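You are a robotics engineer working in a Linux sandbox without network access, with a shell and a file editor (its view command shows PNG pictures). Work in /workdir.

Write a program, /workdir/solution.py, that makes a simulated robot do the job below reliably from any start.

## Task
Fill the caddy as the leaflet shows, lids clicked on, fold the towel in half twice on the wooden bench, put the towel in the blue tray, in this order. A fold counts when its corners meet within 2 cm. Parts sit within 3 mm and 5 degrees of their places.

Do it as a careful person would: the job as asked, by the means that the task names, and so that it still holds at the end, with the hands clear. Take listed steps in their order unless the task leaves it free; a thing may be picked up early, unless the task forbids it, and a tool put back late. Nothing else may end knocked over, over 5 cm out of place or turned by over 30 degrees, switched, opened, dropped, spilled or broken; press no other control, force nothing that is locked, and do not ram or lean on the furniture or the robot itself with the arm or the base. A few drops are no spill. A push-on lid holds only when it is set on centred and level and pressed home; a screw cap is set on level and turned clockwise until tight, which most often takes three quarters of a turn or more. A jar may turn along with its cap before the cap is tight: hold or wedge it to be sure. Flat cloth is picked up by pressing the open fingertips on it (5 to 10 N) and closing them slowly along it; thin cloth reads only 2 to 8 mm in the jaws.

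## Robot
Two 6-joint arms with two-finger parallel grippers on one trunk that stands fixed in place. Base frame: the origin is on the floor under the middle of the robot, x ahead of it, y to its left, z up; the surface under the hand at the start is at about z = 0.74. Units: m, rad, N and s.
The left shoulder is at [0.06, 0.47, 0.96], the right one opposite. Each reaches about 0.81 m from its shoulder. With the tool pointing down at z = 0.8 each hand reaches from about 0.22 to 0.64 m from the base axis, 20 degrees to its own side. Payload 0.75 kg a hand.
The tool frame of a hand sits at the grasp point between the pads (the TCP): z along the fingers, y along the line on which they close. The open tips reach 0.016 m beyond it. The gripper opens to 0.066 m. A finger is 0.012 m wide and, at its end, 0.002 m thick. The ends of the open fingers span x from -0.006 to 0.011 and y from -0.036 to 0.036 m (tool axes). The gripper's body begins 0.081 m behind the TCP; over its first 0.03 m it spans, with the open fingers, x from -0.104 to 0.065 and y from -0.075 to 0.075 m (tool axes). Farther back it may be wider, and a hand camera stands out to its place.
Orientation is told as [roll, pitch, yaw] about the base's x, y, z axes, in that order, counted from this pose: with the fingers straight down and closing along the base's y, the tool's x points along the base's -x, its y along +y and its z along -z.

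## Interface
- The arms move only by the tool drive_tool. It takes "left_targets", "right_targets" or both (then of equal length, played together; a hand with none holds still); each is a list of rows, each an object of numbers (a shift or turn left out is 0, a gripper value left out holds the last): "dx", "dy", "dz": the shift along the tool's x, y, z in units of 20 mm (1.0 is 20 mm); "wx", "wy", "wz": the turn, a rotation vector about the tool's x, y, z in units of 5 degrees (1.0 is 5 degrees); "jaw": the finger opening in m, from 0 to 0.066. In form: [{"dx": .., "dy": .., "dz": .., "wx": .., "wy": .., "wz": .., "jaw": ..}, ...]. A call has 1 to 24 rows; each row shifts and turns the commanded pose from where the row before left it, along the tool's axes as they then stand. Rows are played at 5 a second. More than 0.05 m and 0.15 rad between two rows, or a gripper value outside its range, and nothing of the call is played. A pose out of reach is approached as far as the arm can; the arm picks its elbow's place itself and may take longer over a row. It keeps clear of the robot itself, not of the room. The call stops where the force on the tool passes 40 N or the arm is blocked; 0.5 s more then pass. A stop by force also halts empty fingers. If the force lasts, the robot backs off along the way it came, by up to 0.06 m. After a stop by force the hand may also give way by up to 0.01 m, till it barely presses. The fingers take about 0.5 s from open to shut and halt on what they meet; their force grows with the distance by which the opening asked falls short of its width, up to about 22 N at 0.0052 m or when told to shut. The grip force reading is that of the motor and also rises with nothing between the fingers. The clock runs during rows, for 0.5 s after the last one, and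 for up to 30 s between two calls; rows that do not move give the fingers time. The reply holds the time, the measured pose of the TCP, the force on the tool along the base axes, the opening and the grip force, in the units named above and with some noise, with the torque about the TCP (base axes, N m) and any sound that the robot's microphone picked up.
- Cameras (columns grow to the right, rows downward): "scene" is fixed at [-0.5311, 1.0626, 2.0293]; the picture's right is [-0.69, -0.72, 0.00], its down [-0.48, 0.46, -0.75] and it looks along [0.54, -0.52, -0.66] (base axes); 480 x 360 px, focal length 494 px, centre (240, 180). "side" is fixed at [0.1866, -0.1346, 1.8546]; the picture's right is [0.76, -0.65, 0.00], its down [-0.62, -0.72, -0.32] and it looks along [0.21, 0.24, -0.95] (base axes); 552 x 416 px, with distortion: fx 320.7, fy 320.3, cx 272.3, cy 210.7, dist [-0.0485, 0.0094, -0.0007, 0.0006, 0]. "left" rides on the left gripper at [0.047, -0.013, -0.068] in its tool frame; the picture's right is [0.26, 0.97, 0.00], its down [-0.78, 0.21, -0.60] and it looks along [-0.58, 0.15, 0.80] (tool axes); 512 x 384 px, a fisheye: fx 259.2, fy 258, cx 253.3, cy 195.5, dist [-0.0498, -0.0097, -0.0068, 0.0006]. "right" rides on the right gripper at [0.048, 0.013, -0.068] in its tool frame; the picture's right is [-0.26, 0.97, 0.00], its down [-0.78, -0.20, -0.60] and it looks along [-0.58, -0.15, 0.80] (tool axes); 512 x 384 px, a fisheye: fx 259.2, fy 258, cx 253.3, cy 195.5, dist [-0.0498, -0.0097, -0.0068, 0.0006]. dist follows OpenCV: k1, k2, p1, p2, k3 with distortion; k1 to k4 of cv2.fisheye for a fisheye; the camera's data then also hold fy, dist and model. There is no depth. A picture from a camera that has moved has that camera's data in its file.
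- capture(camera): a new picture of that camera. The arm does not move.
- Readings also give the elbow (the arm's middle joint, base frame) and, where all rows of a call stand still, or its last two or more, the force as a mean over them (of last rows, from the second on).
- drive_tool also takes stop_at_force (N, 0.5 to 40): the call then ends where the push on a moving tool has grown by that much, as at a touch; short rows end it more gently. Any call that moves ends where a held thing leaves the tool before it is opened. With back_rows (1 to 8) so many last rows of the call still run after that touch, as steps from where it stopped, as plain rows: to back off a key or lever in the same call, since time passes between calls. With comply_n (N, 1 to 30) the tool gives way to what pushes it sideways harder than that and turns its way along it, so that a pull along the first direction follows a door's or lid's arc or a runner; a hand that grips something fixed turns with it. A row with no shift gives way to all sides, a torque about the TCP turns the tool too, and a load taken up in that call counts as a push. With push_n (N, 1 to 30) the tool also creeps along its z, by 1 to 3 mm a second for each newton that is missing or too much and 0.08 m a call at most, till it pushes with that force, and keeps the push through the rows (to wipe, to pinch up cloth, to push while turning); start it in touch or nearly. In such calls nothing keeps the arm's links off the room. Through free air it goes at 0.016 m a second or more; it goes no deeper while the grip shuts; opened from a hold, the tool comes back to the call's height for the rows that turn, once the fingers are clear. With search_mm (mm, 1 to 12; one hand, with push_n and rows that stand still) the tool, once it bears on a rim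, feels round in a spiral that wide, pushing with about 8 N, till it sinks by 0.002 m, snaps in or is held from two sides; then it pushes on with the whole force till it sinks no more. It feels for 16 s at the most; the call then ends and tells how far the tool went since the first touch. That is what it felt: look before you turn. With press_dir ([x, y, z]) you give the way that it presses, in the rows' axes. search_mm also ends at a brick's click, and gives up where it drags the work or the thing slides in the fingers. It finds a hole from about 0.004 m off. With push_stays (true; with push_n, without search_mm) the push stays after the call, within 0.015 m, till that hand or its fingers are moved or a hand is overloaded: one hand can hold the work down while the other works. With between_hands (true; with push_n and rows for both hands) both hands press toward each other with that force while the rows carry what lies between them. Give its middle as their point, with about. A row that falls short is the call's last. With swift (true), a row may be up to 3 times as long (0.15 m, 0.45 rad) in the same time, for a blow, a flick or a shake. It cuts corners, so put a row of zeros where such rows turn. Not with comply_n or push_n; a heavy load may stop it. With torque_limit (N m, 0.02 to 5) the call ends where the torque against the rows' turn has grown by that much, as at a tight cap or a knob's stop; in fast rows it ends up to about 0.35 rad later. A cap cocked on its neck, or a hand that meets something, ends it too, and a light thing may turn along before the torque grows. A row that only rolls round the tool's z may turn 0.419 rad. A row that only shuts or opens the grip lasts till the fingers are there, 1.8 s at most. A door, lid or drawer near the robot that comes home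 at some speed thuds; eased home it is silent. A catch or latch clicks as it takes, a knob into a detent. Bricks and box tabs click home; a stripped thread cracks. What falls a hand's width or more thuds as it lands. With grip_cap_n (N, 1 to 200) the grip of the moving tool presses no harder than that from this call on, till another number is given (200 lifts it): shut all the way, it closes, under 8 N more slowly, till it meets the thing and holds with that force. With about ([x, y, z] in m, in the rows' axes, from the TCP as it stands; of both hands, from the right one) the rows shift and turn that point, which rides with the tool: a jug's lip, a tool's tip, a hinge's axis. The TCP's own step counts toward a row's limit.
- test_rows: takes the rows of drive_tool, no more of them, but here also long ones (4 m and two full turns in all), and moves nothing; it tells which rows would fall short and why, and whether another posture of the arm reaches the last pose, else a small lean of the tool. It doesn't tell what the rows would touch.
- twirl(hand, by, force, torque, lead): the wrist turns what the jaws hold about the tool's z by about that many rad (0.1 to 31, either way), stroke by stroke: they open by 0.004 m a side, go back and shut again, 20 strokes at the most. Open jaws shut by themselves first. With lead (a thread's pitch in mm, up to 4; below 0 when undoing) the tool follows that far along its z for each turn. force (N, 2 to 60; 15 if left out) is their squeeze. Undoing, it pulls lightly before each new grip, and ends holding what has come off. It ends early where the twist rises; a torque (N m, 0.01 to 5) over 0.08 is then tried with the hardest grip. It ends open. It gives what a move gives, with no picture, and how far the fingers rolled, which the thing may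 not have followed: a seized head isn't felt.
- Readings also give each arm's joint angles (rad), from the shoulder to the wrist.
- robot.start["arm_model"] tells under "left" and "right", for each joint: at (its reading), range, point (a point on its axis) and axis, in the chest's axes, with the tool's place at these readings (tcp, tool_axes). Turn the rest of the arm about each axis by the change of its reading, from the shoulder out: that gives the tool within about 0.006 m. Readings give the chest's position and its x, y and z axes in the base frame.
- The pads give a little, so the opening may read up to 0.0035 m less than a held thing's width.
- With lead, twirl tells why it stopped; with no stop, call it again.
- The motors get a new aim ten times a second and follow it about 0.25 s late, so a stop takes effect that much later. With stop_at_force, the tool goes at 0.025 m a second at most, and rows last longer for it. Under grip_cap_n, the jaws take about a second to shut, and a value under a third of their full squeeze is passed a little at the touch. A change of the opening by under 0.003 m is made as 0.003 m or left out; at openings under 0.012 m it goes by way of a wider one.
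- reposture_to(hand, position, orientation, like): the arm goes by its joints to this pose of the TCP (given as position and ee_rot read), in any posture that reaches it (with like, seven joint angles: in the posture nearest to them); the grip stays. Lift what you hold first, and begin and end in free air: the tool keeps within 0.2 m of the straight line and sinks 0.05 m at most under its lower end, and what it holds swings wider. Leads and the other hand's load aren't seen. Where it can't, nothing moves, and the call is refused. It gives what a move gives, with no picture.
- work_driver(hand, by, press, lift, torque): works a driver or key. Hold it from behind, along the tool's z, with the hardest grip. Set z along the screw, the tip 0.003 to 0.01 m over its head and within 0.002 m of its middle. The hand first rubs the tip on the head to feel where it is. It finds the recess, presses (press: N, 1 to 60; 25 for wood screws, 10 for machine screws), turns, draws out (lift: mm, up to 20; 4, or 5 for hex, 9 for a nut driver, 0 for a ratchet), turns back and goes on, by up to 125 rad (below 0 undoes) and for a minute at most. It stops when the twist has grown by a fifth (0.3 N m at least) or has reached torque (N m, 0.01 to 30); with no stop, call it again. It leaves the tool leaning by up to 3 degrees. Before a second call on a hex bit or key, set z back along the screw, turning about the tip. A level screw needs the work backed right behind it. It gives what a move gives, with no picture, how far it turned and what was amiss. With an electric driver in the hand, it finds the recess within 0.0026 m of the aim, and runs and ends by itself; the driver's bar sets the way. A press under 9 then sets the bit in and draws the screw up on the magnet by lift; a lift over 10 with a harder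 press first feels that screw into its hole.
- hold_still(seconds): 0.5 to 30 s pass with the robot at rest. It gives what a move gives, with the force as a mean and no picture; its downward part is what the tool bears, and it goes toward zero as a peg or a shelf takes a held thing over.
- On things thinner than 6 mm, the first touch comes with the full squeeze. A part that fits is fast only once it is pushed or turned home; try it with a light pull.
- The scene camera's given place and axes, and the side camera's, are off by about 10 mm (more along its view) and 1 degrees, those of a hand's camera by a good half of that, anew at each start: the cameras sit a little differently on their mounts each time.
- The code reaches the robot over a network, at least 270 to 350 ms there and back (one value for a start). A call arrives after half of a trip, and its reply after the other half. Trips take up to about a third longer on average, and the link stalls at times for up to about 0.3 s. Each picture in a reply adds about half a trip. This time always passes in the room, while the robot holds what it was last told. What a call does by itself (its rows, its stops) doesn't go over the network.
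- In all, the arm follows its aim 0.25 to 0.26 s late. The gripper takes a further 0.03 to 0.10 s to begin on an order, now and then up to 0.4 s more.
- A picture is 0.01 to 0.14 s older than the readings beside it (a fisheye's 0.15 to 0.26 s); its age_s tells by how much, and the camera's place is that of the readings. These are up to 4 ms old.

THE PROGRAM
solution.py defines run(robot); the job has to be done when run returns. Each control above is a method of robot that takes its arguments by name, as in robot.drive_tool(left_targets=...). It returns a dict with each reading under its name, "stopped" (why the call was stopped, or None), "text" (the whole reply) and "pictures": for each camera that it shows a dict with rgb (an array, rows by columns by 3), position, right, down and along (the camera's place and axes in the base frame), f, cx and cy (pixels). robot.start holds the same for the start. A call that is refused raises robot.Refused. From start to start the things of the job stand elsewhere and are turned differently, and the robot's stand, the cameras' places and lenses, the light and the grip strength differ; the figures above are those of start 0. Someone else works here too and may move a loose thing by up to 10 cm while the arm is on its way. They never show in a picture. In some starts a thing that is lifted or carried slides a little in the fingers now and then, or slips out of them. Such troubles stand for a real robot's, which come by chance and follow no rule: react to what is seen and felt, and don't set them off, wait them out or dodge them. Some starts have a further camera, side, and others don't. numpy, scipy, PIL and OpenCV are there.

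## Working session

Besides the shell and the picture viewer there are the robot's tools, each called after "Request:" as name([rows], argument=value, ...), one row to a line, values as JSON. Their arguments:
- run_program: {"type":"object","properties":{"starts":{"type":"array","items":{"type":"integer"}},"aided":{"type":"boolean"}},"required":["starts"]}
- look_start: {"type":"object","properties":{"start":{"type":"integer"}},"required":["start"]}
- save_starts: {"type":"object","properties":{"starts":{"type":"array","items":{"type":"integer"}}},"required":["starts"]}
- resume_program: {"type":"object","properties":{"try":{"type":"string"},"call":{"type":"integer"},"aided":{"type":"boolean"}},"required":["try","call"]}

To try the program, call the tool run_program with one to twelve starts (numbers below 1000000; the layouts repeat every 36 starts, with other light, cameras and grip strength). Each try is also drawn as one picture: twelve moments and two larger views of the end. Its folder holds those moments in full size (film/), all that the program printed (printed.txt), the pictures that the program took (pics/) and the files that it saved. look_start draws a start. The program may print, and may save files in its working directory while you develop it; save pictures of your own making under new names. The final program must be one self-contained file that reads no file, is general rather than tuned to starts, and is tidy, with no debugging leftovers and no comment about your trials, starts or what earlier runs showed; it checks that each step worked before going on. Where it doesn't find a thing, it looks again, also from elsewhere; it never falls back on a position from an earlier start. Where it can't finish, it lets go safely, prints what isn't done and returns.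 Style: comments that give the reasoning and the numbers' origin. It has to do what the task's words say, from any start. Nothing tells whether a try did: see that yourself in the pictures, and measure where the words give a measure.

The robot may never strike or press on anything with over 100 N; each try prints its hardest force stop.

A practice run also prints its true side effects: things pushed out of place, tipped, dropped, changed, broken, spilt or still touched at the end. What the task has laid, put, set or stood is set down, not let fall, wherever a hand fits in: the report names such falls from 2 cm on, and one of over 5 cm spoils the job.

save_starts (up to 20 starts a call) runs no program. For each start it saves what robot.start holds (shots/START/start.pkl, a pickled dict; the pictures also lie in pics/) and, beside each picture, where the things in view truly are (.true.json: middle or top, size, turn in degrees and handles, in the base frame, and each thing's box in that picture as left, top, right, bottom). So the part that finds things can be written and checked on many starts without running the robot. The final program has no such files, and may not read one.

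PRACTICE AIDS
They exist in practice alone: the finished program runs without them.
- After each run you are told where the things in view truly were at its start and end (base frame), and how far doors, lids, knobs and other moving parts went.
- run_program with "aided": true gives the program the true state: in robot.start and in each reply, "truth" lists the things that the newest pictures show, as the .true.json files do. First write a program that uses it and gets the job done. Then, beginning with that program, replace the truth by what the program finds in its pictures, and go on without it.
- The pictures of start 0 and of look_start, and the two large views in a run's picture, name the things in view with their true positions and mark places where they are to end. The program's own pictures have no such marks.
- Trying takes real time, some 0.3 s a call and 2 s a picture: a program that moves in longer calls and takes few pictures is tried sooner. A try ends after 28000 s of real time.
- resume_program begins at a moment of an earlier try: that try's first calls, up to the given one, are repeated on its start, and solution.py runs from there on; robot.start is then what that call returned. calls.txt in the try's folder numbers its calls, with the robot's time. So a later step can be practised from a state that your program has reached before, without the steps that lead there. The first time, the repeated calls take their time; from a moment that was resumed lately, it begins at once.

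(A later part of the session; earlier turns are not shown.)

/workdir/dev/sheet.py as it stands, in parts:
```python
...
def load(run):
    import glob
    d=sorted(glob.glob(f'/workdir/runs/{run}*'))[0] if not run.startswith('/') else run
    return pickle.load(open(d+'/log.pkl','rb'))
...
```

View /workdir/view/s.png

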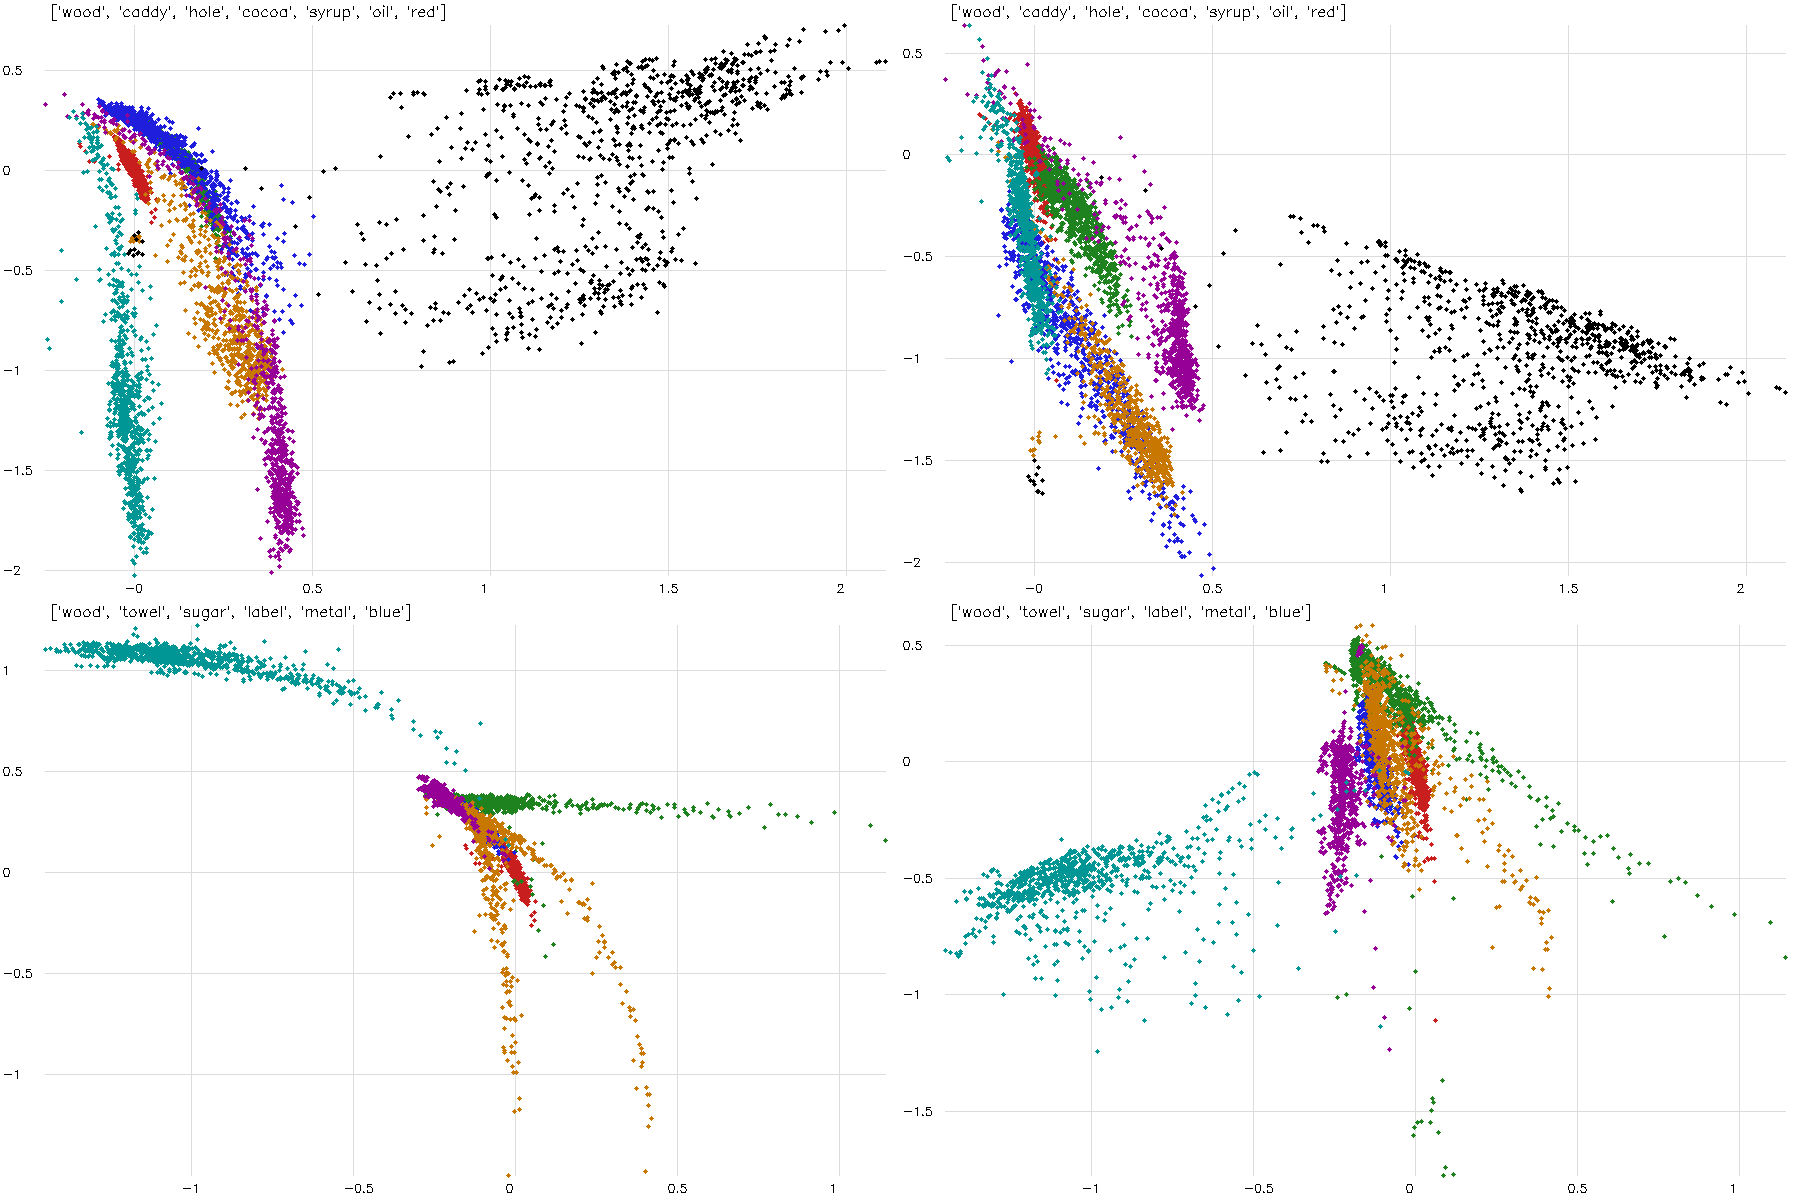

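```bash
cd /workdir; ls; ls dev runs; cat dev/lib0.py dev/cam.py dev/kin.py
```

```text
dev
pics
runs
shots
solution.py
start0
tab.py
view
dev:
__pycache__
aid.py
c1.py
c2.py
cal_0.pkl
cal_108.pkl
cal_36.pkl
cal_72.pkl
cam.py
cams005.pkl
cams_start.pkl
f1.py
f2.py
fit0.py
k1.py
k2.py
k3.pkl
k3.py
k4.py
kin.py
lib0.py
o.sh
p1.py
plot.py
sheet.py
t1.py
t2.py
t3.py
t4.py
t5.py

runs:
003_start34
004_start0
005_start0
005_start1
005_start2
005_start3
006_start0
006_start110
006_start38
006_start74
007_start0
007_start108
007_start36
007_start72
008_start0
008_start108
008_start36
008_start72
009_start0
009_start108
009_start36
009_start72
import numpy as np, pickle, time, math
from scipy.spatial.transform import Rotation as Rot
np.set_printoptions(precision=4, suppress=True, linewidth=200)
R0=np.diag([-1.,1,-1])
def rot_of(e): return Rot.from_euler('xyz',e).as_matrix()@R0
def rv(v): return Rot.from_rotvec(v).as_matrix()
def logR(R): return Rot.from_matrix(R).as_rotvec()
def Rz(a): return rv([0,0,a])
SH={'left':np.array([0.06,0.47,0.96]),'right':np.array([0.06,-0.47,0.96])}
def tool_R(yaw=0,tilt=0,heading=None):
    # tool down, turned by yaw; then leaned by tilt so that fingers point along heading
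    if heading is None: heading=yaw
    ax=Rz(heading)@np.array([0,-1.,0])
    return rv(ax*tilt)@Rz(yaw)@R0
def heading(h,p): 
    d=np.asarray(p)-SH[h]; return math.atan2(d[1],d[0])
class Bot:
    def __init__(s,robot):
        s.r=robot; s.last=robot.start; s.log=[]; s.pics=[]
        s.cmd={}; s.jaw={}
        for h in SH: s.sync(h); s.jaw[h]=min(0.066,s.last[h+'_opening'])
    def pose(s,h): return np.array(s.last[h+'_position']),rot_of(s.last[h+'_ee_rot'])
    def sync(s,h): s.cmd[h]=s.pose(h)
    def call(s,name,**kw):
        r=getattr(s.r,name)(**kw)
        if 'left_position' in r: s.last=r
        s.log.append(dict(name=name,kw=kw,cmd=dict(s.cmd),reply={k:v for k,v in r.items() if k!='pictures'}))
        return r
    def rows(s,h,poses):
        p,R=s.cmd[h]; out=[]
        for w in poses:
            d=R.T@(w[0]-p)/0.02; a=logR(R.T@w[1])/math.radians(5)
            row=dict(zip(('dx','dy','dz','wx','wy','wz'),map(float,(*d,*a))))
            if len(w)>2 and w[2] is not None: row['jaw']=float(w[2]); s.jaw[h]=w[2]
            out.append(row); p,R=w[0],w[1]
        s.cmd[h]=(p,R); return out
    def play(s,paths,**kw):
        n=max(len(v) for v in paths.values())
        paths={h:list(v)+[v[-1]]*(n-len(v)) for h,v in paths.items()}
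        for i in range(0,n,24):
            a={h+'_targets':s.rows(h,v[i:i+24]) for h,v in paths.items()}
            r=s.call('drive_tool',**a,**kw)
            if r['stopped']: print('STOPPED',r['stopped']); break
        return r
    def line(s,h,way,step=0.04,turn=0.13,jaw=None,start=None,n=None):
        p,R=start or s.cmd[h]; out=[]
        for p1,R1 in way:
            p1=np.array(p1,float); R1=R if R1 is None else R1
            w=logR(R.T@R1); m=n or max(1,math.ceil(np.linalg.norm(p1-p)/step),math.ceil(np.linalg.norm(w)/turn))
            out+=[(p+(p1-p)*k/m,R@rv(w*k/m),jaw) for k in range(1,m+1)]
            p,R=p1,R1
        return out
    def go(s,h,p,R=None,step=0.04,jaw=None,still=1,**kw):
        L=s.line(h,[(p,R)],step,jaw=jaw)
        return s.play({h:L+[L[-1]]*still},**kw)
    def look(s,cam,tag=''):
        r=s.call('capture',camera=cam); p=dict(r['pictures'][cam]); p.update(cam=cam,tag=tag,truth=r.get('truth'),reading={k:v for k,v in s.last.items() if k not in('pictures','truth','text')},call=len(s.log))
        s.pics.append(p); return p
    def show(s,h,tag=''):
        p,R=s.pose(h); c=s.cmd[h]; r=s.last
        snd=[l for l in r['text'].split('\n') if 'sound' in l or 'heard' in l]
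        print(f"[{len(s.log)}] t={r['t']} {tag} {h} p={p} e={(p-c[0])*1000} eR={np.degrees(logR(R@c[1].T)).round(1)} F={r[h+'_contact_force']} jaw={r[h+'_opening']} g={r[h+'_gripper_force']} {r['stopped'] or ''} {snd or ''}")
    def save(s): pickle.dump(dict(start=s.r.start,log=s.log,pics=s.pics),open('log.pkl','wb'))
def things(r,name): return [t for t in r['truth'] if t['name']==name]
import os,sys
def startno(): return int(os.getcwd().split('start')[-1].split('_')[0])
def quiet():
    sys.stdout=open('out.txt','w',buffering=1)
import numpy as np, cv2, math
from lib0 import *
class Cam:
    def __init__(s,pic,R=None,p=None):
        s.pic=pic; s.rgb=pic['rgb']
        if R is None:
            R=np.array([pic['right'],pic['down'],pic['along']]).T
            u,_,vt=np.linalg.svd(R); R=u@vt
        s.R=R; s.p=np.array(pic['position']) if p is None else p
        s.f=np.array([pic['f'],pic.get('fy',pic['f'])]); s.c=np.array([pic['cx'],pic['cy']]); s.k=pic.get('dist'); s.model=pic.get('model')
    def moved(s,x): return Cam(s.pic,rv(x[3:6])@s.R,s.p+x[:3])
    def proj(s,P):
        Q=(np.asarray(P)-s.p)@s.R
        if s.model=='fisheye':
            r=np.hypot(Q[...,0],Q[...,1])+1e-12; t=np.arctan2(r,Q[...,2]); t2=np.minimum(t,1.35)**2; k=s.k
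            d=t*(1+t2*(k[0]+t2*(k[1]+t2*(k[2]+t2*k[3]))))
            return Q[...,:2]*(d/r)[...,None]*s.f+s.c
        u=Q[...,:2]/Q[...,2:]
        if s.model=='radial':
            k=s.k; r2=(u**2).sum(-1,keepdims=True); x,y=u[...,:1],u[...,1:]
            u=u*(1+k[0]*r2+k[1]*r2**2)+np.concatenate([2*k[2]*x*y+k[3]*(r2+2*x*x),k[2]*(r2+2*y*y)+2*k[3]*x*y],-1)
        return u*s.f+s.c
    def ray(s,uv):
        u=(np.asarray(uv,float)-s.c)/s.f
        if s.model=='fisheye':
            d=np.linalg.norm(u,axis=-1)+1e-12; t=d.copy(); k=s.k
            for _ in range(12):
                t2=np.minimum(t,1.35)**2; t=d/(1+t2*(k[0]+t2*(k[1]+t2*(k[2]+t2*k[3]))))
            q=np.concatenate([u*(np.sin(t)/d)[...,None],np.cos(t)[...,None]],-1)
        else:
            v=u.copy()
            if s.model=='radial':
                for _ in range(8):
                    r2=(v**2).sum(-1,keepdims=True); v=u/(1+s.k[0]*r2+s.k[1]*r2**2)
            q=np.concatenate([v,np.ones_like(v[...,:1])],-1); q/=np.linalg.norm(q,axis=-1,keepdims=True)
        return q@s.R.T
    def hit(s,uv,z):
        d=s.ray(uv); return s.p+d*((z-s.p[2])/d[...,2])[...,None]
def circle(c,r,z,n=48):
    a=np.linspace(0,2*np.pi,n,endpoint=False); return np.c_[c[0]+r*np.cos(a),c[1]+r*np.sin(a),np.full(n,z)]
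def draw(im,cam,P,S,col=(0,255,0),closed=True):
    uv=(cam.proj(P)+0.5)*S-0.5
    cv2.polylines(im,[np.round(np.clip(uv,-5000,5000)*16).astype(np.int32)],closed,col,1,cv2.LINE_AA,4)
def overlay(cam,truth,S=2):
    im=cv2.resize(cam.rgb,None,fx=S,fy=S,interpolation=cv2.INTER_CUBIC)
    for t in truth:
        n=t['name']
        if n=='topping caddy':
            c=np.array(t['centre']); R=Rz(math.radians(t['yaw']))
            sq=np.array([[1,1],[1,-1],[-1,-1],[-1,1],[1,1]])*0.066
            P=np.vstack([np.linspace(sq[i],sq[i+1],10) for i in range(4)]); P=np.c_[P,np.full(len(P),0.015)]@R.T+c
            draw(im,cam,P,S)
            for a in(-1,1):
                for b in (-1,1): draw(im,cam,circle(c+R@[a*0.03,b*0.03,0],0.021,0.77),S)
        elif 'bottle' in n or 'shaker' in n:
            for z in t['foot_top_z']: draw(im,cam,circle(t['centre'],t['size'][0]/2 if z<0.85 else 0.002,z),S)
        elif n=='towel':
            for c in t['corners']: draw(im,cam,circle(c,0.002,c[2]),S)
    return im
from lib0 import *
def fk(model,q,chest=np.array([0,0,0.96]),full=False):
    R=np.eye(3); t=np.zeros(3); ax=[];pt=[]
    for a,p,q0,qq in zip(model['axis'],model['point'],model['at'],q):
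        a=np.array(a);p=np.array(p); ax.append(R@a); pt.append(R@p+t+chest)
        if np.linalg.norm(a)<0.5: continue
        Rj=rv(a/np.linalg.norm(a)*(qq-q0)); t=t+R@(p-Rj@p); R=R@Rj
    out=R@np.array(model['tcp'])+t+chest,R@np.array(model['tool_axes']).T
    return (*out,np.array(ax),np.array(pt)) if full else out
IDX=[0,1,3,4,5,6]
def jac(model,q):
    p,R,ax,pt=fk(model,q,full=True); ax=ax[IDX]; pt=pt[IDX]
    return p,R,np.vstack([np.cross(ax,p-pt).T,ax.T])
def ik(model,p,R,q0,it=20):
    q=np.array(q0,float)
    for _ in range(it):
        p1,R1,J=jac(model,q); e=np.r_[p-p1,logR(R@R1.T)]
        if np.abs(e).max()<1e-7: break
        q[IDX]+=np.linalg.solve(J.T@J+1e-6*np.eye(6),J.T@e)
    return q
```

```bash
cd /workdir; cat dev/aid.py; cat dev/fit0.py; cat dev/sheet.py dev/o.sh dev/plot.py; cat solution.py
```

```text
from cam import *
import fit0
from fit0 import samp
from kin import *
from scipy.optimize import least_squares
D=math.radians
def finger_pts(jaw=0.066):
    A=np.array([0.01467,0.01403,-0.014]); B=np.array([0.00861,0.001,0.016]); B2=np.array([0.00861,0,0.016]); C=np.array([-0.00131,0,0.016]); E=np.array([-0.01178,0.00275,-0.014])
    t=np.linspace(0.1,0.9,10)[:,None]; t2=np.linspace(0.25,0.8,6)[:,None]
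    P=np.vstack([B+(A-B)*t,B2+(C-B2)*t2,C+(E-C)*t])+[0,jaw/2,0]; T=np.vstack([np.tile(B-A,(10,1)),np.tile(C-B2,(6,1)),np.tile(E-C,(10,1))])
    T/=np.linalg.norm(T,axis=1,keepdims=True); m=np.array([1,-1,1])
    return np.vstack([P*m,P]),np.vstack([T*m,T]),np.r_[-np.ones(26),np.ones(26)]
def nominal(pic,h):
    s=1 if h=='left' else -1
    R=np.array([[0.256*s,0.967,0],[-0.776,0.205*s,-0.596],[-0.576,0.153*s,0.803]]).T; u,_,vt=np.linalg.svd(R)
    return Cam(pic,u@vt,np.array([0.0475,-0.0126*s,-0.0685]))
def mount(pic,h):
    c=nominal(pic,h); v=cv2.GaussianBlur(pic['rgb'].astype(np.float32),(0,0),0.7).max(-1); P,T,sg=finger_pts()
    def nor(c):
        uv=c.proj(P); t=c.proj(P+T*1e-3)-uv; t/=np.linalg.norm(t,axis=1,keepdims=True); return uv,np.c_[-t[:,1],t[:,0]]*sg[:,None]
    r_=np.arange(-0.02,0.0201,0.002); Gd=np.stack(np.meshgrid(r_,r_,np.arange(-0.024,0.0241,0.003)),-1).reshape(-1,3)
    uv,n=nor(c); U=c.proj(P[None,::2]-Gd[:,None]); lv=np.log(cv2.GaussianBlur(v,(0,0),1.5)+15)
    x=np.r_[Gd[np.argmax((samp(lv,U+4*n[::2])-samp(lv,U-4*n[::2])).sum(1))],0,0,0]
    for K in(8,4,2):
        uv,n=nor(c.moved(x)); s=np.arange(-K-1.5,K+1.51,0.25); pr=samp(v,uv[:,None]+n[:,None]*s[None,:,None]); gr=(pr[:,6:]-pr[:,:-6])/(pr[:,:-6]+60)**0.3; s=s[3:-3]
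        tg=uv+n*s[np.argmax(gr,1)][:,None]
        x=least_squares(lambda x:np.r_[((c.moved(x).proj(P)-tg)*n).sum(1),x[:3]/0.007*0.3,x[3:]/0.008*2],x,loss='soft_l1',x_scale=1e-3).x
    c=c.moved(x); return c.p,c.R
class Aid(Bot):
    def __init__(s,robot,cal=None):
        super().__init__(robot); s.off={h:np.zeros(7) for h in SH}
        if cal: s.model,s.mount,s.off=cal; s.truth={}
        else:
            s.model=robot.start['arm_model']; s.mount={h:mount(robot.start['pictures'][h],h) for h in SH}
    def corr(s,h,q,off=None):
        q=np.array(q); p0,R0_=fk(s.model[h],q); p1,R1=fk(s.model[h],q+(s.off[h] if off is None else off)); return p1-p0,R1@R0_.T
    def true(s,h,r=None,off=None):
        r=r or s.last; dp,dR=s.corr(h,r[h+'_joint angles'],off); return np.array(r[h+'_position'])+dp,dR@rot_of(r[h+'_ee_rot'])
    def aim(s,h,p,R):
        q=ik(s.model[h],np.array(p),R,s.last[h+'_joint angles']); dp,dR=s.corr(h,q,-s.off[h]); return np.array(p)+dp,dR@R
    def to(s,h,p,R,step=0.04,still=1,**kw): return s.go(h,*s.aim(h,p,R),step=step,still=still,**kw)
    def fix(s,h,p,R,n=2,tol=0.001):
        for i in range(n):
            a,A=s.true(h); c=s.cmd[h]
            if np.linalg.norm(p-a)<tol: break
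            s.go(h,c[0]+(p-a),R@A.T@c[1])
    def shift(s,h,d,**kw): return s.go(h,s.cmd[h][0]+np.array(d),**kw)
    def grip(s,h,j,n=2,**kw): return s.play({h:[(*s.cmd[h],j)]*n},**kw)
    def cam(s,pic):
        h=pic['cam']; p,R=s.true(h,pic['reading']); m=s.mount[h]; return Cam(pic,R@m[1],p+R@m[0])
    def calibrate(s,h='left'):
        obs=[]
        for p,R in [((0.33,0.42,1.05),tool_R()),((0.5,0.42,1.0),tool_R(0,D(10))),((0.31,0.38,0.97),tool_R(D(40))),((0.33,0.42,0.95),tool_R(D(-40),D(15),0))]:
            s.go(h,np.array(p),R); pic=s.look(h,'cal'); c,good,n,med=fit0.solve(pic); print('cal',good,n,med)
            if good>0.6*n: obs.append((pic,c))
        m=s.mount[h]
        def res(x):
            o=np.zeros(7); o[IDX]=x[:6]; out=[x[:6]/0.04,x[6:]/0.008]
            for pic,c in obs:
                p,R=s.true(h,pic['reading'],o); out+=[(p+R@m[0]-c.p)/0.002,logR(R@m[1]@rv(x[6:])@c.R.T)/0.007]
            return np.concatenate(out)
        r=least_squares(res,np.zeros(9),x_scale=0.01); s.off[h][IDX]=r.x[:6]; s.mount[h]=(m[0],m[1]@rv(r.x[6:])); print('offsets',np.degrees(r.x),'res',r.fun[9:].reshape(-1,6).round(1))
        pickle.dump((s.model,s.mount,s.off),open(f'/workdir/dev/cal_{startno()}.pkl','wb'))
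    def near(s,name,p):
        L=things(s.last,name)
        return min(L,key=lambda t:np.linalg.norm(np.array(t['centre'][:2])-p[:2])) if L else None
    def tell(s,h,tag,name=None,at=None):
        p,R=s.true(h); s.show(h,tag); t=name and s.near(name,p if at is None else at)
        if t: print('      true tcp',p,name,t['centre'],'tilt',t['tilt'],t.get('foot_top_z'),'' if at is None else ('off',((np.array(t['centre'][:2])-at[:2])*1000).round(1)),{k:v for k,v in t.items() if k not in('name','centre','size','yaw','tilt','foot_top_z')})
def holes(t):
    c=np.array(t['centre']); R=Rz(D(t['yaw']+90))
    return {n:c+R@[a*0.031,b*0.031,0.015] for n,a,b in(('syrup bottle',1,1),('oil bottle',1,-1),('sugar shaker',-1,1),('cocoa shaker',-1,-1))}
from cam import *
from scipy.optimize import least_squares
from scipy import ndimage as ndi
G=dict(pitch=0.031,hole=0.021,half=0.066,lidr=0.0155,lidh=0.034,bluer=0.0205,blueh=0.014,body=0.02)
def ring(c,r,z,a):
    P=np.c_[c[0]+r*np.cos(a),c[1]+r*np.sin(a),np.full(len(a),z)]; T=np.c_[-np.sin(a),np.cos(a),0*a]; return P,T
def sil(c,r,z0,z1,eye,n=6):
    d=eye[:2]-c[:2]; L=np.linalg.norm(d); a0=math.atan2(d[1],d[0]); da=math.acos(min(1,r/L)); P=[]
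    for s in(-1,1):
        a=a0+s*da; P.append(np.c_[np.full(n,c[0]+r*math.cos(a)),np.full(n,c[1]+r*math.sin(a)),np.linspace(z0,z1,n)])
    P=np.vstack(P); return P,np.tile([0,0,1.],(len(P),1)),a0,da
def model(truth,eye,g=G):
    out=[]
    for t in truth:
        n=t['name']
        if n=='topping caddy':
            c=np.array(t['centre']); R=Rz(math.radians(t['yaw']))
            for k in range(4):
                Rk=R@Rz(k*np.pi/2); s=np.linspace(-0.052,0.052,14)
                out.append((np.c_[np.full(14,g['half']),s,np.full(14,0.015)]@Rk.T+c,np.tile(Rk[:,1],(14,1))))
                out.append(ring(c+Rk@[g['pitch'],g['pitch'],0],g['hole'],0.77,np.linspace(0,6.283,24,endpoint=False)))
        elif 'lid' in n:
            c=np.array(t['centre']); r,h=(g['lidr'],g['lidh']) if 'bottle' in n else (g['bluer'],g['blueh'])
            P,T,a0,da=sil(c,r,0.744,0.74+h-0.003,eye,4); out.append((P,T))
            out.append(ring(c,r,0.74+h,a0+np.linspace(da,2*np.pi-da,14)))
            out.append(ring(c,r,0.74,a0+np.linspace(-da,da,8)))
        elif 'bottle' in n or 'shaker' in n:
            c=np.array(t['centre']); P,T,a0,da=sil(c,g['body'],0.744,0.81 if 'bottle' in n else 0.785,eye,10); out.append((P,T))
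            out.append(ring(c,g['body'],0.74,a0+np.linspace(-da,da,8)))
        elif n=='wooden bench':
            c=np.array(t['top']); w,d=t['size']
            out.append((np.c_[np.full(40,c[0]-d/2),c[1]+np.linspace(-w/2,w/2,40),np.full(40,0.74)],np.tile([0,1.,0],(40,1))))
            out.append((np.c_[c[0]+np.linspace(-d/2,d/2-0.05,30),np.full(30,c[1]+w/2),np.full(30,0.74)],np.tile([1,0.,0],(30,1))))
    return np.vstack([o[0] for o in out]),np.vstack([o[1] for o in out])
def prep(rgb):
    f=rgb.astype(np.float32); m=f.mean(-1,keepdims=True); f=m+(f-m)*2.0
    dark=cv2.GaussianBlur(rgb,(0,0),1.5).max(-1)<38
    dark=cv2.morphologyEx(dark.astype(np.uint8),cv2.MORPH_OPEN,np.ones((5,5)))
    n,lab,st,_=cv2.connectedComponentsWithStats(dark); big=np.isin(lab,[i for i in range(1,n) if st[i,4]>3000])
    return f,cv2.dilate(big.astype(np.uint8),np.ones((7,7)))>0
def normals(cam,P,T):
    uv=cam.proj(P); t=cam.proj(P+T*1e-3)-uv; t/=np.linalg.norm(t,axis=1,keepdims=True)+1e-12; return uv,np.c_[t[:,1],-t[:,0]]
def samp(f,uv): 
    uv=uv.astype(np.float32); return cv2.remap(f,uv[...,0],uv[...,1],cv2.INTER_LINEAR,borderMode=cv2.BORDER_REPLICATE)
def inside(uv,mask):
    ok=(uv[:,0]>3)&(uv[:,0]<mask.shape[1]-4)&(uv[:,1]>3)&(uv[:,1]<mask.shape[0]-4)
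    i=np.clip(np.round(uv).astype(int),0,[mask.shape[1]-1,mask.shape[0]-1]); return ok&~mask[i[:,1],i[:,0]]
def search(f,uv,n,K):
    s=np.arange(-K-1.5,K+1.51,0.5); pr=samp(f,uv[:,None]+n[:,None]*s[None,:,None])
    g=np.linalg.norm(pr[:,4:]-pr[:,:-4],axis=-1); s=s[2:-2]
    k=np.argmax((g*np.exp(-0.5*(s/K)**2))[:,1:-1],1)+1; i=np.arange(len(k))
    a,b,c=g[i,k-1],g[i,k],g[i,k+1]; ok=(b>=a)&(b>=c)&(b>8)
    return s[k]+0.5*np.clip(0.5*(a-c)/(a-2*b+c-1e-9),-1,1),ok
def coarse(cam,truth,f,mask,span=6,step=1.0):
    P,T=model(truth,cam.p); fb=cv2.GaussianBlur(f,(0,0),2.0)
    uv,n=normals(cam,P,T); best=(-1,None)
    J=np.stack([(cam.moved(np.eye(6)[3+k]*1e-3).proj(P)-uv)/1e-3 for k in range(3)],-1)
    r=np.radians(np.arange(-span,span+0.1,step)); W=np.stack(np.meshgrid(r,r,r),-1).reshape(-1,3)
    U=uv[None]+np.einsum('nij,wj->wni',J,W)
    g=np.linalg.norm(samp(fb,U+n*2)-samp(fb,U-n*2),axis=-1); ok=inside(U.reshape(-1,2),mask).reshape(g.shape)
    sc=(np.sqrt(g)*ok).sum(1)/(ok.sum(1)+30); return cam.moved(np.r_[0,0,0,W[np.argmax(sc)]])
def refine(cam,truth,f,mask,Ks=(6,4,3,2,2),g=G):
    f=cv2.GaussianBlur(f,(0,0),0.6); c0=cam
    for K in Ks:
        P,T=model(truth,cam.p,g); uv,n=normals(cam,P,T); d,ok=search(f,uv,n,K); ok&=inside(uv,mask)
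        tgt=uv+n*d[:,None]
        def res(x): return np.r_[((cam.moved(x).proj(P[ok])-tgt[ok])*n[ok]).sum(1),(cam.p+x[:3]-c0.p)/0.02]
        s=least_squares(res,np.zeros(6),loss='cauchy',f_scale=K/5,x_scale=1e-3); cam=cam.moved(s.x)
    cam.obs=(ok,tgt,n); r=res(s.x*0)[:-3]
    return cam,(np.abs(r)<1).sum(),inside(uv,mask).sum(),np.median(np.abs(r))
def solve(pic,g=G):
    f,mask=prep(pic['rgb']); cam=coarse(Cam(pic),pic['truth'],f,mask); return refine(cam,pic['truth'],f,mask,g=g)
import sys,pickle,cv2,numpy as np
def load(run):
    import glob
    d=sorted(glob.glob(f'/workdir/runs/{run}*'))[0] if not run.startswith('/') else run
    return pickle.load(open(d+'/log.pkl','rb'))
def sheet(ims,cols=4,scale=1.0,labels=None,out='/workdir/view/s.png'):
    H=max(i.shape[0] for i in ims); W=max(i.shape[1] for i in ims); L=[]
    for k,im in enumerate(ims):
        c=np.zeros((H,W,3),np.uint8); c[:im.shape[0],:im.shape[1]]=im
        c=cv2.resize(c,None,fx=scale,fy=scale,interpolation=cv2.INTER_CUBIC if scale>1 else cv2.INTER_AREA)
        if labels: cv2.putText(c,str(labels[k]),(4,18),0,0.6,(0,255,0),2)
        L.append(c)
    while len(L)%cols: L.append(L[0]*0)
    cv2.imwrite(out,np.vstack([np.hstack(L[i:i+cols]) for i in range(0,len(L),cols)])[:,:,::-1])
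if __name__=='__main__':
    L=load(sys.argv[1]); idx=eval(sys.argv[2]) if len(sys.argv)>2 else range(len(L['pics']))
    idx=[i for i in idx if i<len(L['pics'])]
    sheet([L['pics'][i]['rgb'] for i in idx],int(sys.argv[3]) if len(sys.argv)>3 else 4,float(sys.argv[4]) if len(sys.argv)>4 else 1,[f"{i} {L['pics'][i]['tag']}" for i in idx])
#!/bin/bash
# compact view of an aided log
python3 - "$@" <<'P'
import sys,re
t=open(f'/workdir/runs/{sys.argv[1]}/out.txt').read()
t=re.sub(r'\n      true tcp',' | tcp',t)
for l in t.split('\n'):
    if re.match(r'(left_|right_|chest|t:|$|stopped)',l) or 'joints allow' in l: continue
    if len(sys.argv)>2 and not re.search(sys.argv[2],l): continue
    l=re.sub(r' (left|right) p=\[.*?\] e=\[.*?\] eR=\[.*?\]','',l); l=re.sub(r"\('off', array\((.*?)\)\)",r'off \1',l); l=l.replace('{}','').replace('; the commanded pose is now the measured one','')
    print(re.sub(' +',' ',l)[:250])
P
import numpy as np, cv2
COL=[(200,30,30),(30,130,30),(30,30,220),(200,120,0),(150,0,150),(0,150,150),(0,0,0)]
def panel(series,title='',W=480,H=340,line=False):
    im=np.full((H,W,3),255,np.uint8); xs=np.concatenate([np.ravel(s[0]) for s in series]); ys=np.concatenate([np.ravel(s[1]) for s in series])
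    x0,x1,y0,y1=xs.min(),xs.max()+1e-9,ys.min(),ys.max()+1e-9
    T=lambda x,y:(int(45+(x-x0)/(x1-x0)*(W-60)),int(H-25-(y-y0)/(y1-y0)*(H-50)))
    def ticks(a,b):
        st=10**np.floor(np.log10((b-a)/3)); st*=[1,2,5][int(np.searchsorted([2,5],(b-a)/3/st))]; return np.arange(np.ceil(a/st),b/st)*st
    for x in ticks(x0,x1): cv2.line(im,T(x,y0),T(x,y1),(220,)*3); cv2.putText(im,f'{x:.3g}',(T(x,y0)[0]-10,H-8),0,0.4,(0,0,0))
    for y in ticks(y0,y1): cv2.line(im,T(x0,y),T(x1,y),(220,)*3); cv2.putText(im,f'{y:.3g}',(2,T(x0,y)[1]+4),0,0.4,(0,0,0))
    for k,s in enumerate(series):
        P=[T(x,y) for x,y in zip(np.ravel(s[0]),np.ravel(s[1]))]
        for p in P: cv2.circle(im,p,2,COL[k%7],-1)
        if line: cv2.polylines(im,[np.array(P)],False,COL[k%7])
    cv2.putText(im,title,(50,16),0,0.5,(0,0,0)); return im
def show(ims,cols=3):
    from sheet import sheet; sheet(ims,cols)
import sys; sys.path.insert(0,'/workdir/dev')
from aid import *
def run(robot):
    quiet(); b=Aid(robot); n=startno(); h='left'
    try:
        if n==0:
            for yaw in (0,-90,90):
                b.go('left',np.array([0.40,0.20,0.95]),tool_R(D(yaw)))
                # right hand looks at the left one from the side
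                b.go('right',np.array([0.36,-0.06,1.0]),tool_R(D(90),D(65)),still=2); b.show('right'); b.look('right',f'yaw {yaw}')
            b.go('left',np.array([0.40,0.20,0.95]),tool_R(D(-90)),jaw=0.04); b.look('right','jaw40')
            b.go('left',np.array([0.40,0.20,0.95]),tool_R(D(-90)),jaw=0.0); b.look('right','jaw0')
        else:
            # press closed tips on the bare bench in steps, by position
            for P,tilt in {36:[((0.27,0.55),0),((0.47,0.44),0)],72:[((0.30,0.50),20),((0.48,0.44),20)],108:[((0.48,0.44),40),((0.28,0.5),-15)]}[n]:
                R=tool_R(heading(h,P+(0,)),D(tilt)); b.go(h,np.r_[P,0.97],R,jaw=0.0); b.go(h,np.r_[P,0.79],R); print('---',P,tilt)
                for k in list(range(16))+list(range(14,-1,-1)):
                    b.go(h,np.r_[P,0.775-0.004*k],R); b.show(h,f'z={0.775-0.004*k:.3f}')
                    if b.last['stopped']: break
                    if b.last[h+'_contact_force'][2]>30 and k<15:
                        for kk in range(k-1,-1,-1): b.go(h,np.r_[P,0.775-0.004*kk],R); b.show(h,f'z={0.775-0.004*kk:.3f}')
                        break
                b.go(h,np.r_[P,0.97],R)
    finally: b.save()
```

```bash
cd /workdir; cat dev/c2.py; python3 - <<'E'
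import json
print(json.dumps(json.load(open('shots/0/pics/'+sorted(f for f in __import__('os').listdir('shots/0/pics') if 'scene.true' in f)[0])))[:3500])
E
ls shots/0/pics
```

```text
from aid import *
import json
from plot import *
CS=pickle.load(open('cams_start.pkl','rb'))
def poly(c,P,shape):
    m=np.zeros(shape,np.uint8); cv2.fillConvexPoly(m,cv2.convexHull(np.clip(c.proj(P),-2000,2000).round().astype(np.int32)),1); return m>0
def labels(c,T,rgb):
    sh=rgb.shape[:2]; v,u=np.mgrid[:sh[0],:sh[1]]; uv=np.dstack([u,v]); G=c.hit(uv,0.74); down=c.ray(uv)[...,2]<-0.2
    lab=np.zeros(sh,'U8'); b=[t for t in T if t['name']=='wooden bench'][0]['top']
    lab[down&(abs(G[...,0]-b[0])<0.3)&(abs(G[...,1]-b[1])<0.61)&((G[...,0]<0.6)|(G[...,1]>0.33))]='wood'
    def put(P,name,grow=2):
        m=poly(c,P,sh).astype(np.uint8); lab[cv2.dilate(m,np.ones((2*grow+1,)*2))>0]=''; lab[cv2.erode(m,np.ones((5,5)))>0]=name
    for t in T:
        if t['name']=='towel':
            C=np.array(t['corners'])[:,:2]; d=np.min([np.cross(np.r_[(C[(i+1)%4]-C[i])/np.linalg.norm(C[(i+1)%4]-C[i]),0],G-np.r_[C[i],0.74])[...,2] for i in range(4)],0); lab[(d>-0.015)&down]=''; lab[(d>0.015)&down]='towel'
        if t['name']=='blue tray' and 'centre' in t: lab[(abs(G[...,0]-t['centre'][0])<0.2)&(abs(G[...,1]-t['centre'][1])<0.2)&(lab=='wood')]=''
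    for t in sorted([t for t in T if 'foot_top_z' in t],key=lambda t:-np.linalg.norm(np.array(t['centre'][:2])-c.p[:2])):
        n=t['name']; p=t['centre']; z=t['foot_top_z'][0]
        cyl=lambda r,a,b:np.vstack([circle(p,r,z+a),circle(p,r,z+b)])
        if n=='topping caddy':
            R=Rz(D(t['yaw'])); sq=np.array([[a*0.064,b*0.064,0] for a in(-1,1) for b in(-1,1)])@R.T+p; put(np.vstack([sq+[0,0,.015],sq-[0,0,.015]]),'',5); put(sq+[0,0,.015],'caddy')
            for a in(-1,1):
                for b in(-1,1): put(circle(p+R@[a*.031,b*.031,0],0.021,0.77),'hole')
        elif n=='bottle lid': put(cyl(.0155,0,.034),'red')
        elif n=='shaker lid': put(cyl(.0205,0,.014),'blue')
        elif 'bottle' in n: put(cyl(.02,0,.04),n.split()[0]); put(cyl(.02,.04,.064),'label',1); put(cyl(.02,.064,.084),n.split()[0],1); put(cyl(.013,.088,.118),'')
        elif 'shaker' in n: put(cyl(.02,0,.028),n.split()[0]); put(cyl(.02,.028,.048),'label',1); put(cyl(.02,.048,.064),''); put(circle(p,.016,z+.064),'metal',0)
    lab[fit0.prep(rgb)[1]]=''; lab[np.hypot(u-253,v-195)>240]=''
    return lab
if __name__=='__main__':
    S_={};rng=np.random.default_rng(0); W=[]
    for s in range(36):
        S=pickle.load(open(f'/workdir/shots/{s}/start.pkl','rb')); pic=S['pictures']['left']; T=json.load(open(f'/workdir/shots/{s}/pics/000_left.true.json'))['things']
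        c=Cam(pic,CS[s][0],CS[s][1]); lab=labels(c,T,pic['rgb']); L=np.log(cv2.GaussianBlur(pic['rgb'].astype(np.float32),(0,0),0.8)+8)
        F=np.dstack([L[...,0]-L[...,1],L[...,2]-L[...,1],L.mean(-1)]); w=np.median(F[lab=='wood'],0); W.append(w)
        for n in np.unique(lab):
            if n: X=F[lab==n]-w; S_.setdefault(n,[]).append(X[rng.integers(len(X),size=25)])
    print(np.mean(W,0),np.std(W,0),np.min(W,0),np.max(W,0))
    S_={n:np.vstack(v) for n,v in S_.items()}
    for n,X in S_.items(): print(n,np.percentile(X,[5,50,95],axis=0).T.round(2).tolist())
    ims=[]
    for names in(['wood','caddy','hole','cocoa','syrup','oil','red'],['wood','towel','sugar','label','metal','blue']):
        ims+=[panel([(S_[n][:,i],S_[n][:,j]) for n in names],str(names),900,600) for i,j in((0,1),(0,2))]
    show(ims,2)
{"time_s": 0.0, "things": [{"name": "topping caddy", "centre": [0.378, 0.372, 0.755], "size": [0.132, 0.132, 0.03], "yaw": -93.0, "tilt": 0, "foot_top_z": [0.74, 0.77], "box": [182, 223, 234, 269]}, {"name": "syrup bottle", "centre": [0.579, 0.334, 0.799], "size": [0.04, 0.04, 0.118], "yaw": -173.0, "tilt": 0, "foot_top_z": [0.74, 0.858], "box": [173, 189, 186, 217]}, {"name": "oil bottle", "centre": [0.547, 0.628, 0.799], "size": [0.04, 0.04, 0.118], "yaw": -78.0, "tilt": 0, "foot_top_z": [0.74, 0.858], "box": [107, 237, 124, 266]}, {"name": "sugar shaker", "centre": [0.42, 0.554, 0.772], "size": [0.04, 0.04, 0.064], "yaw": -99.0, "tilt": 0, "foot_top_z": [0.74, 0.804], "box": [150, 254, 164, 275]}, {"name": "cocoa shaker", "centre": [0.645, 0.557, 0.772], "size": [0.04, 0.04, 0.064], "yaw": 7.0, "tilt": 0, "foot_top_z": [0.74, 0.804], "box": [111, 219, 125, 239]}, {"name": "bottle lid", "centre": [0.398, 0.484, 0.757], "size": [0.031, 0.031, 0.034], "yaw": -155.0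, "tilt": 0, "foot_top_z": [0.74, 0.774], "box": [173, 253, 184, 266]}, {"name": "bottle lid", "centre": [0.356, 0.554, 0.757], "size": [0.031, 0.031, 0.034], "yaw": 43.0, "tilt": 0, "foot_top_z": [0.74, 0.774], "box": [164, 271, 175, 286]}, {"name": "shaker lid", "centre": [0.754, 0.345, 0.747], "size": [0.041, 0.041, 0.014], "yaw": -170.0, "tilt": 0, "foot_top_z": [0.74, 0.754], "box": [145, 186, 156, 196]}, {"name": "shaker lid", "centre": [0.609, 0.406, 0.747], "size": [0.041, 0.041, 0.014], "yaw": -11.0, "tilt": 0, "foot_top_z": [0.74, 0.754], "box": [154, 212, 166, 223]}, {"name": "towel", "centre": [0.452, 0.054, 0.741], "corners": [[0.286, -0.179, 0.741], [0.604, -0.183, 0.741], [0.611, 0.279, 0.741], [0.294, 0.282, 0.743]], "top_z": 0.743, "own_corners": [[0.286, -0.179, 0.741], [0.604, -0.183, 0.741], [0.611, 0.279, 0.741], [0.294, 0.282, 0.743]], "lies_open": 1.0, "box": [195, 151, 330, 247]}, {"name": "wooden bench", "top": [0.56, 0.05, 0.74], "size": [1.28, 0.66], "yaw": -90.0}, {"name": "blue tray", "top": [0.415, -0.315, 0.745], "size": [0.206, 0.276], "yaw": -90.0}, {"name": "blue tray", "centre": [0.415, -0.315, 0.755], "size": [0.216, 0.286, 0.03], "yaw": -90.0, "tilt": 0, "foot_top_z": [0.74, 0.77], "box": [292, 129, 370, 183]}]}
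000_left.json
000_left.png
000_left.true.json
000_right.json
000_right.png
000_right.true.json
000_scene.json
000_scene.png
000_scene.true.json
000_side.json
000_side.png
000_side.true.json
```

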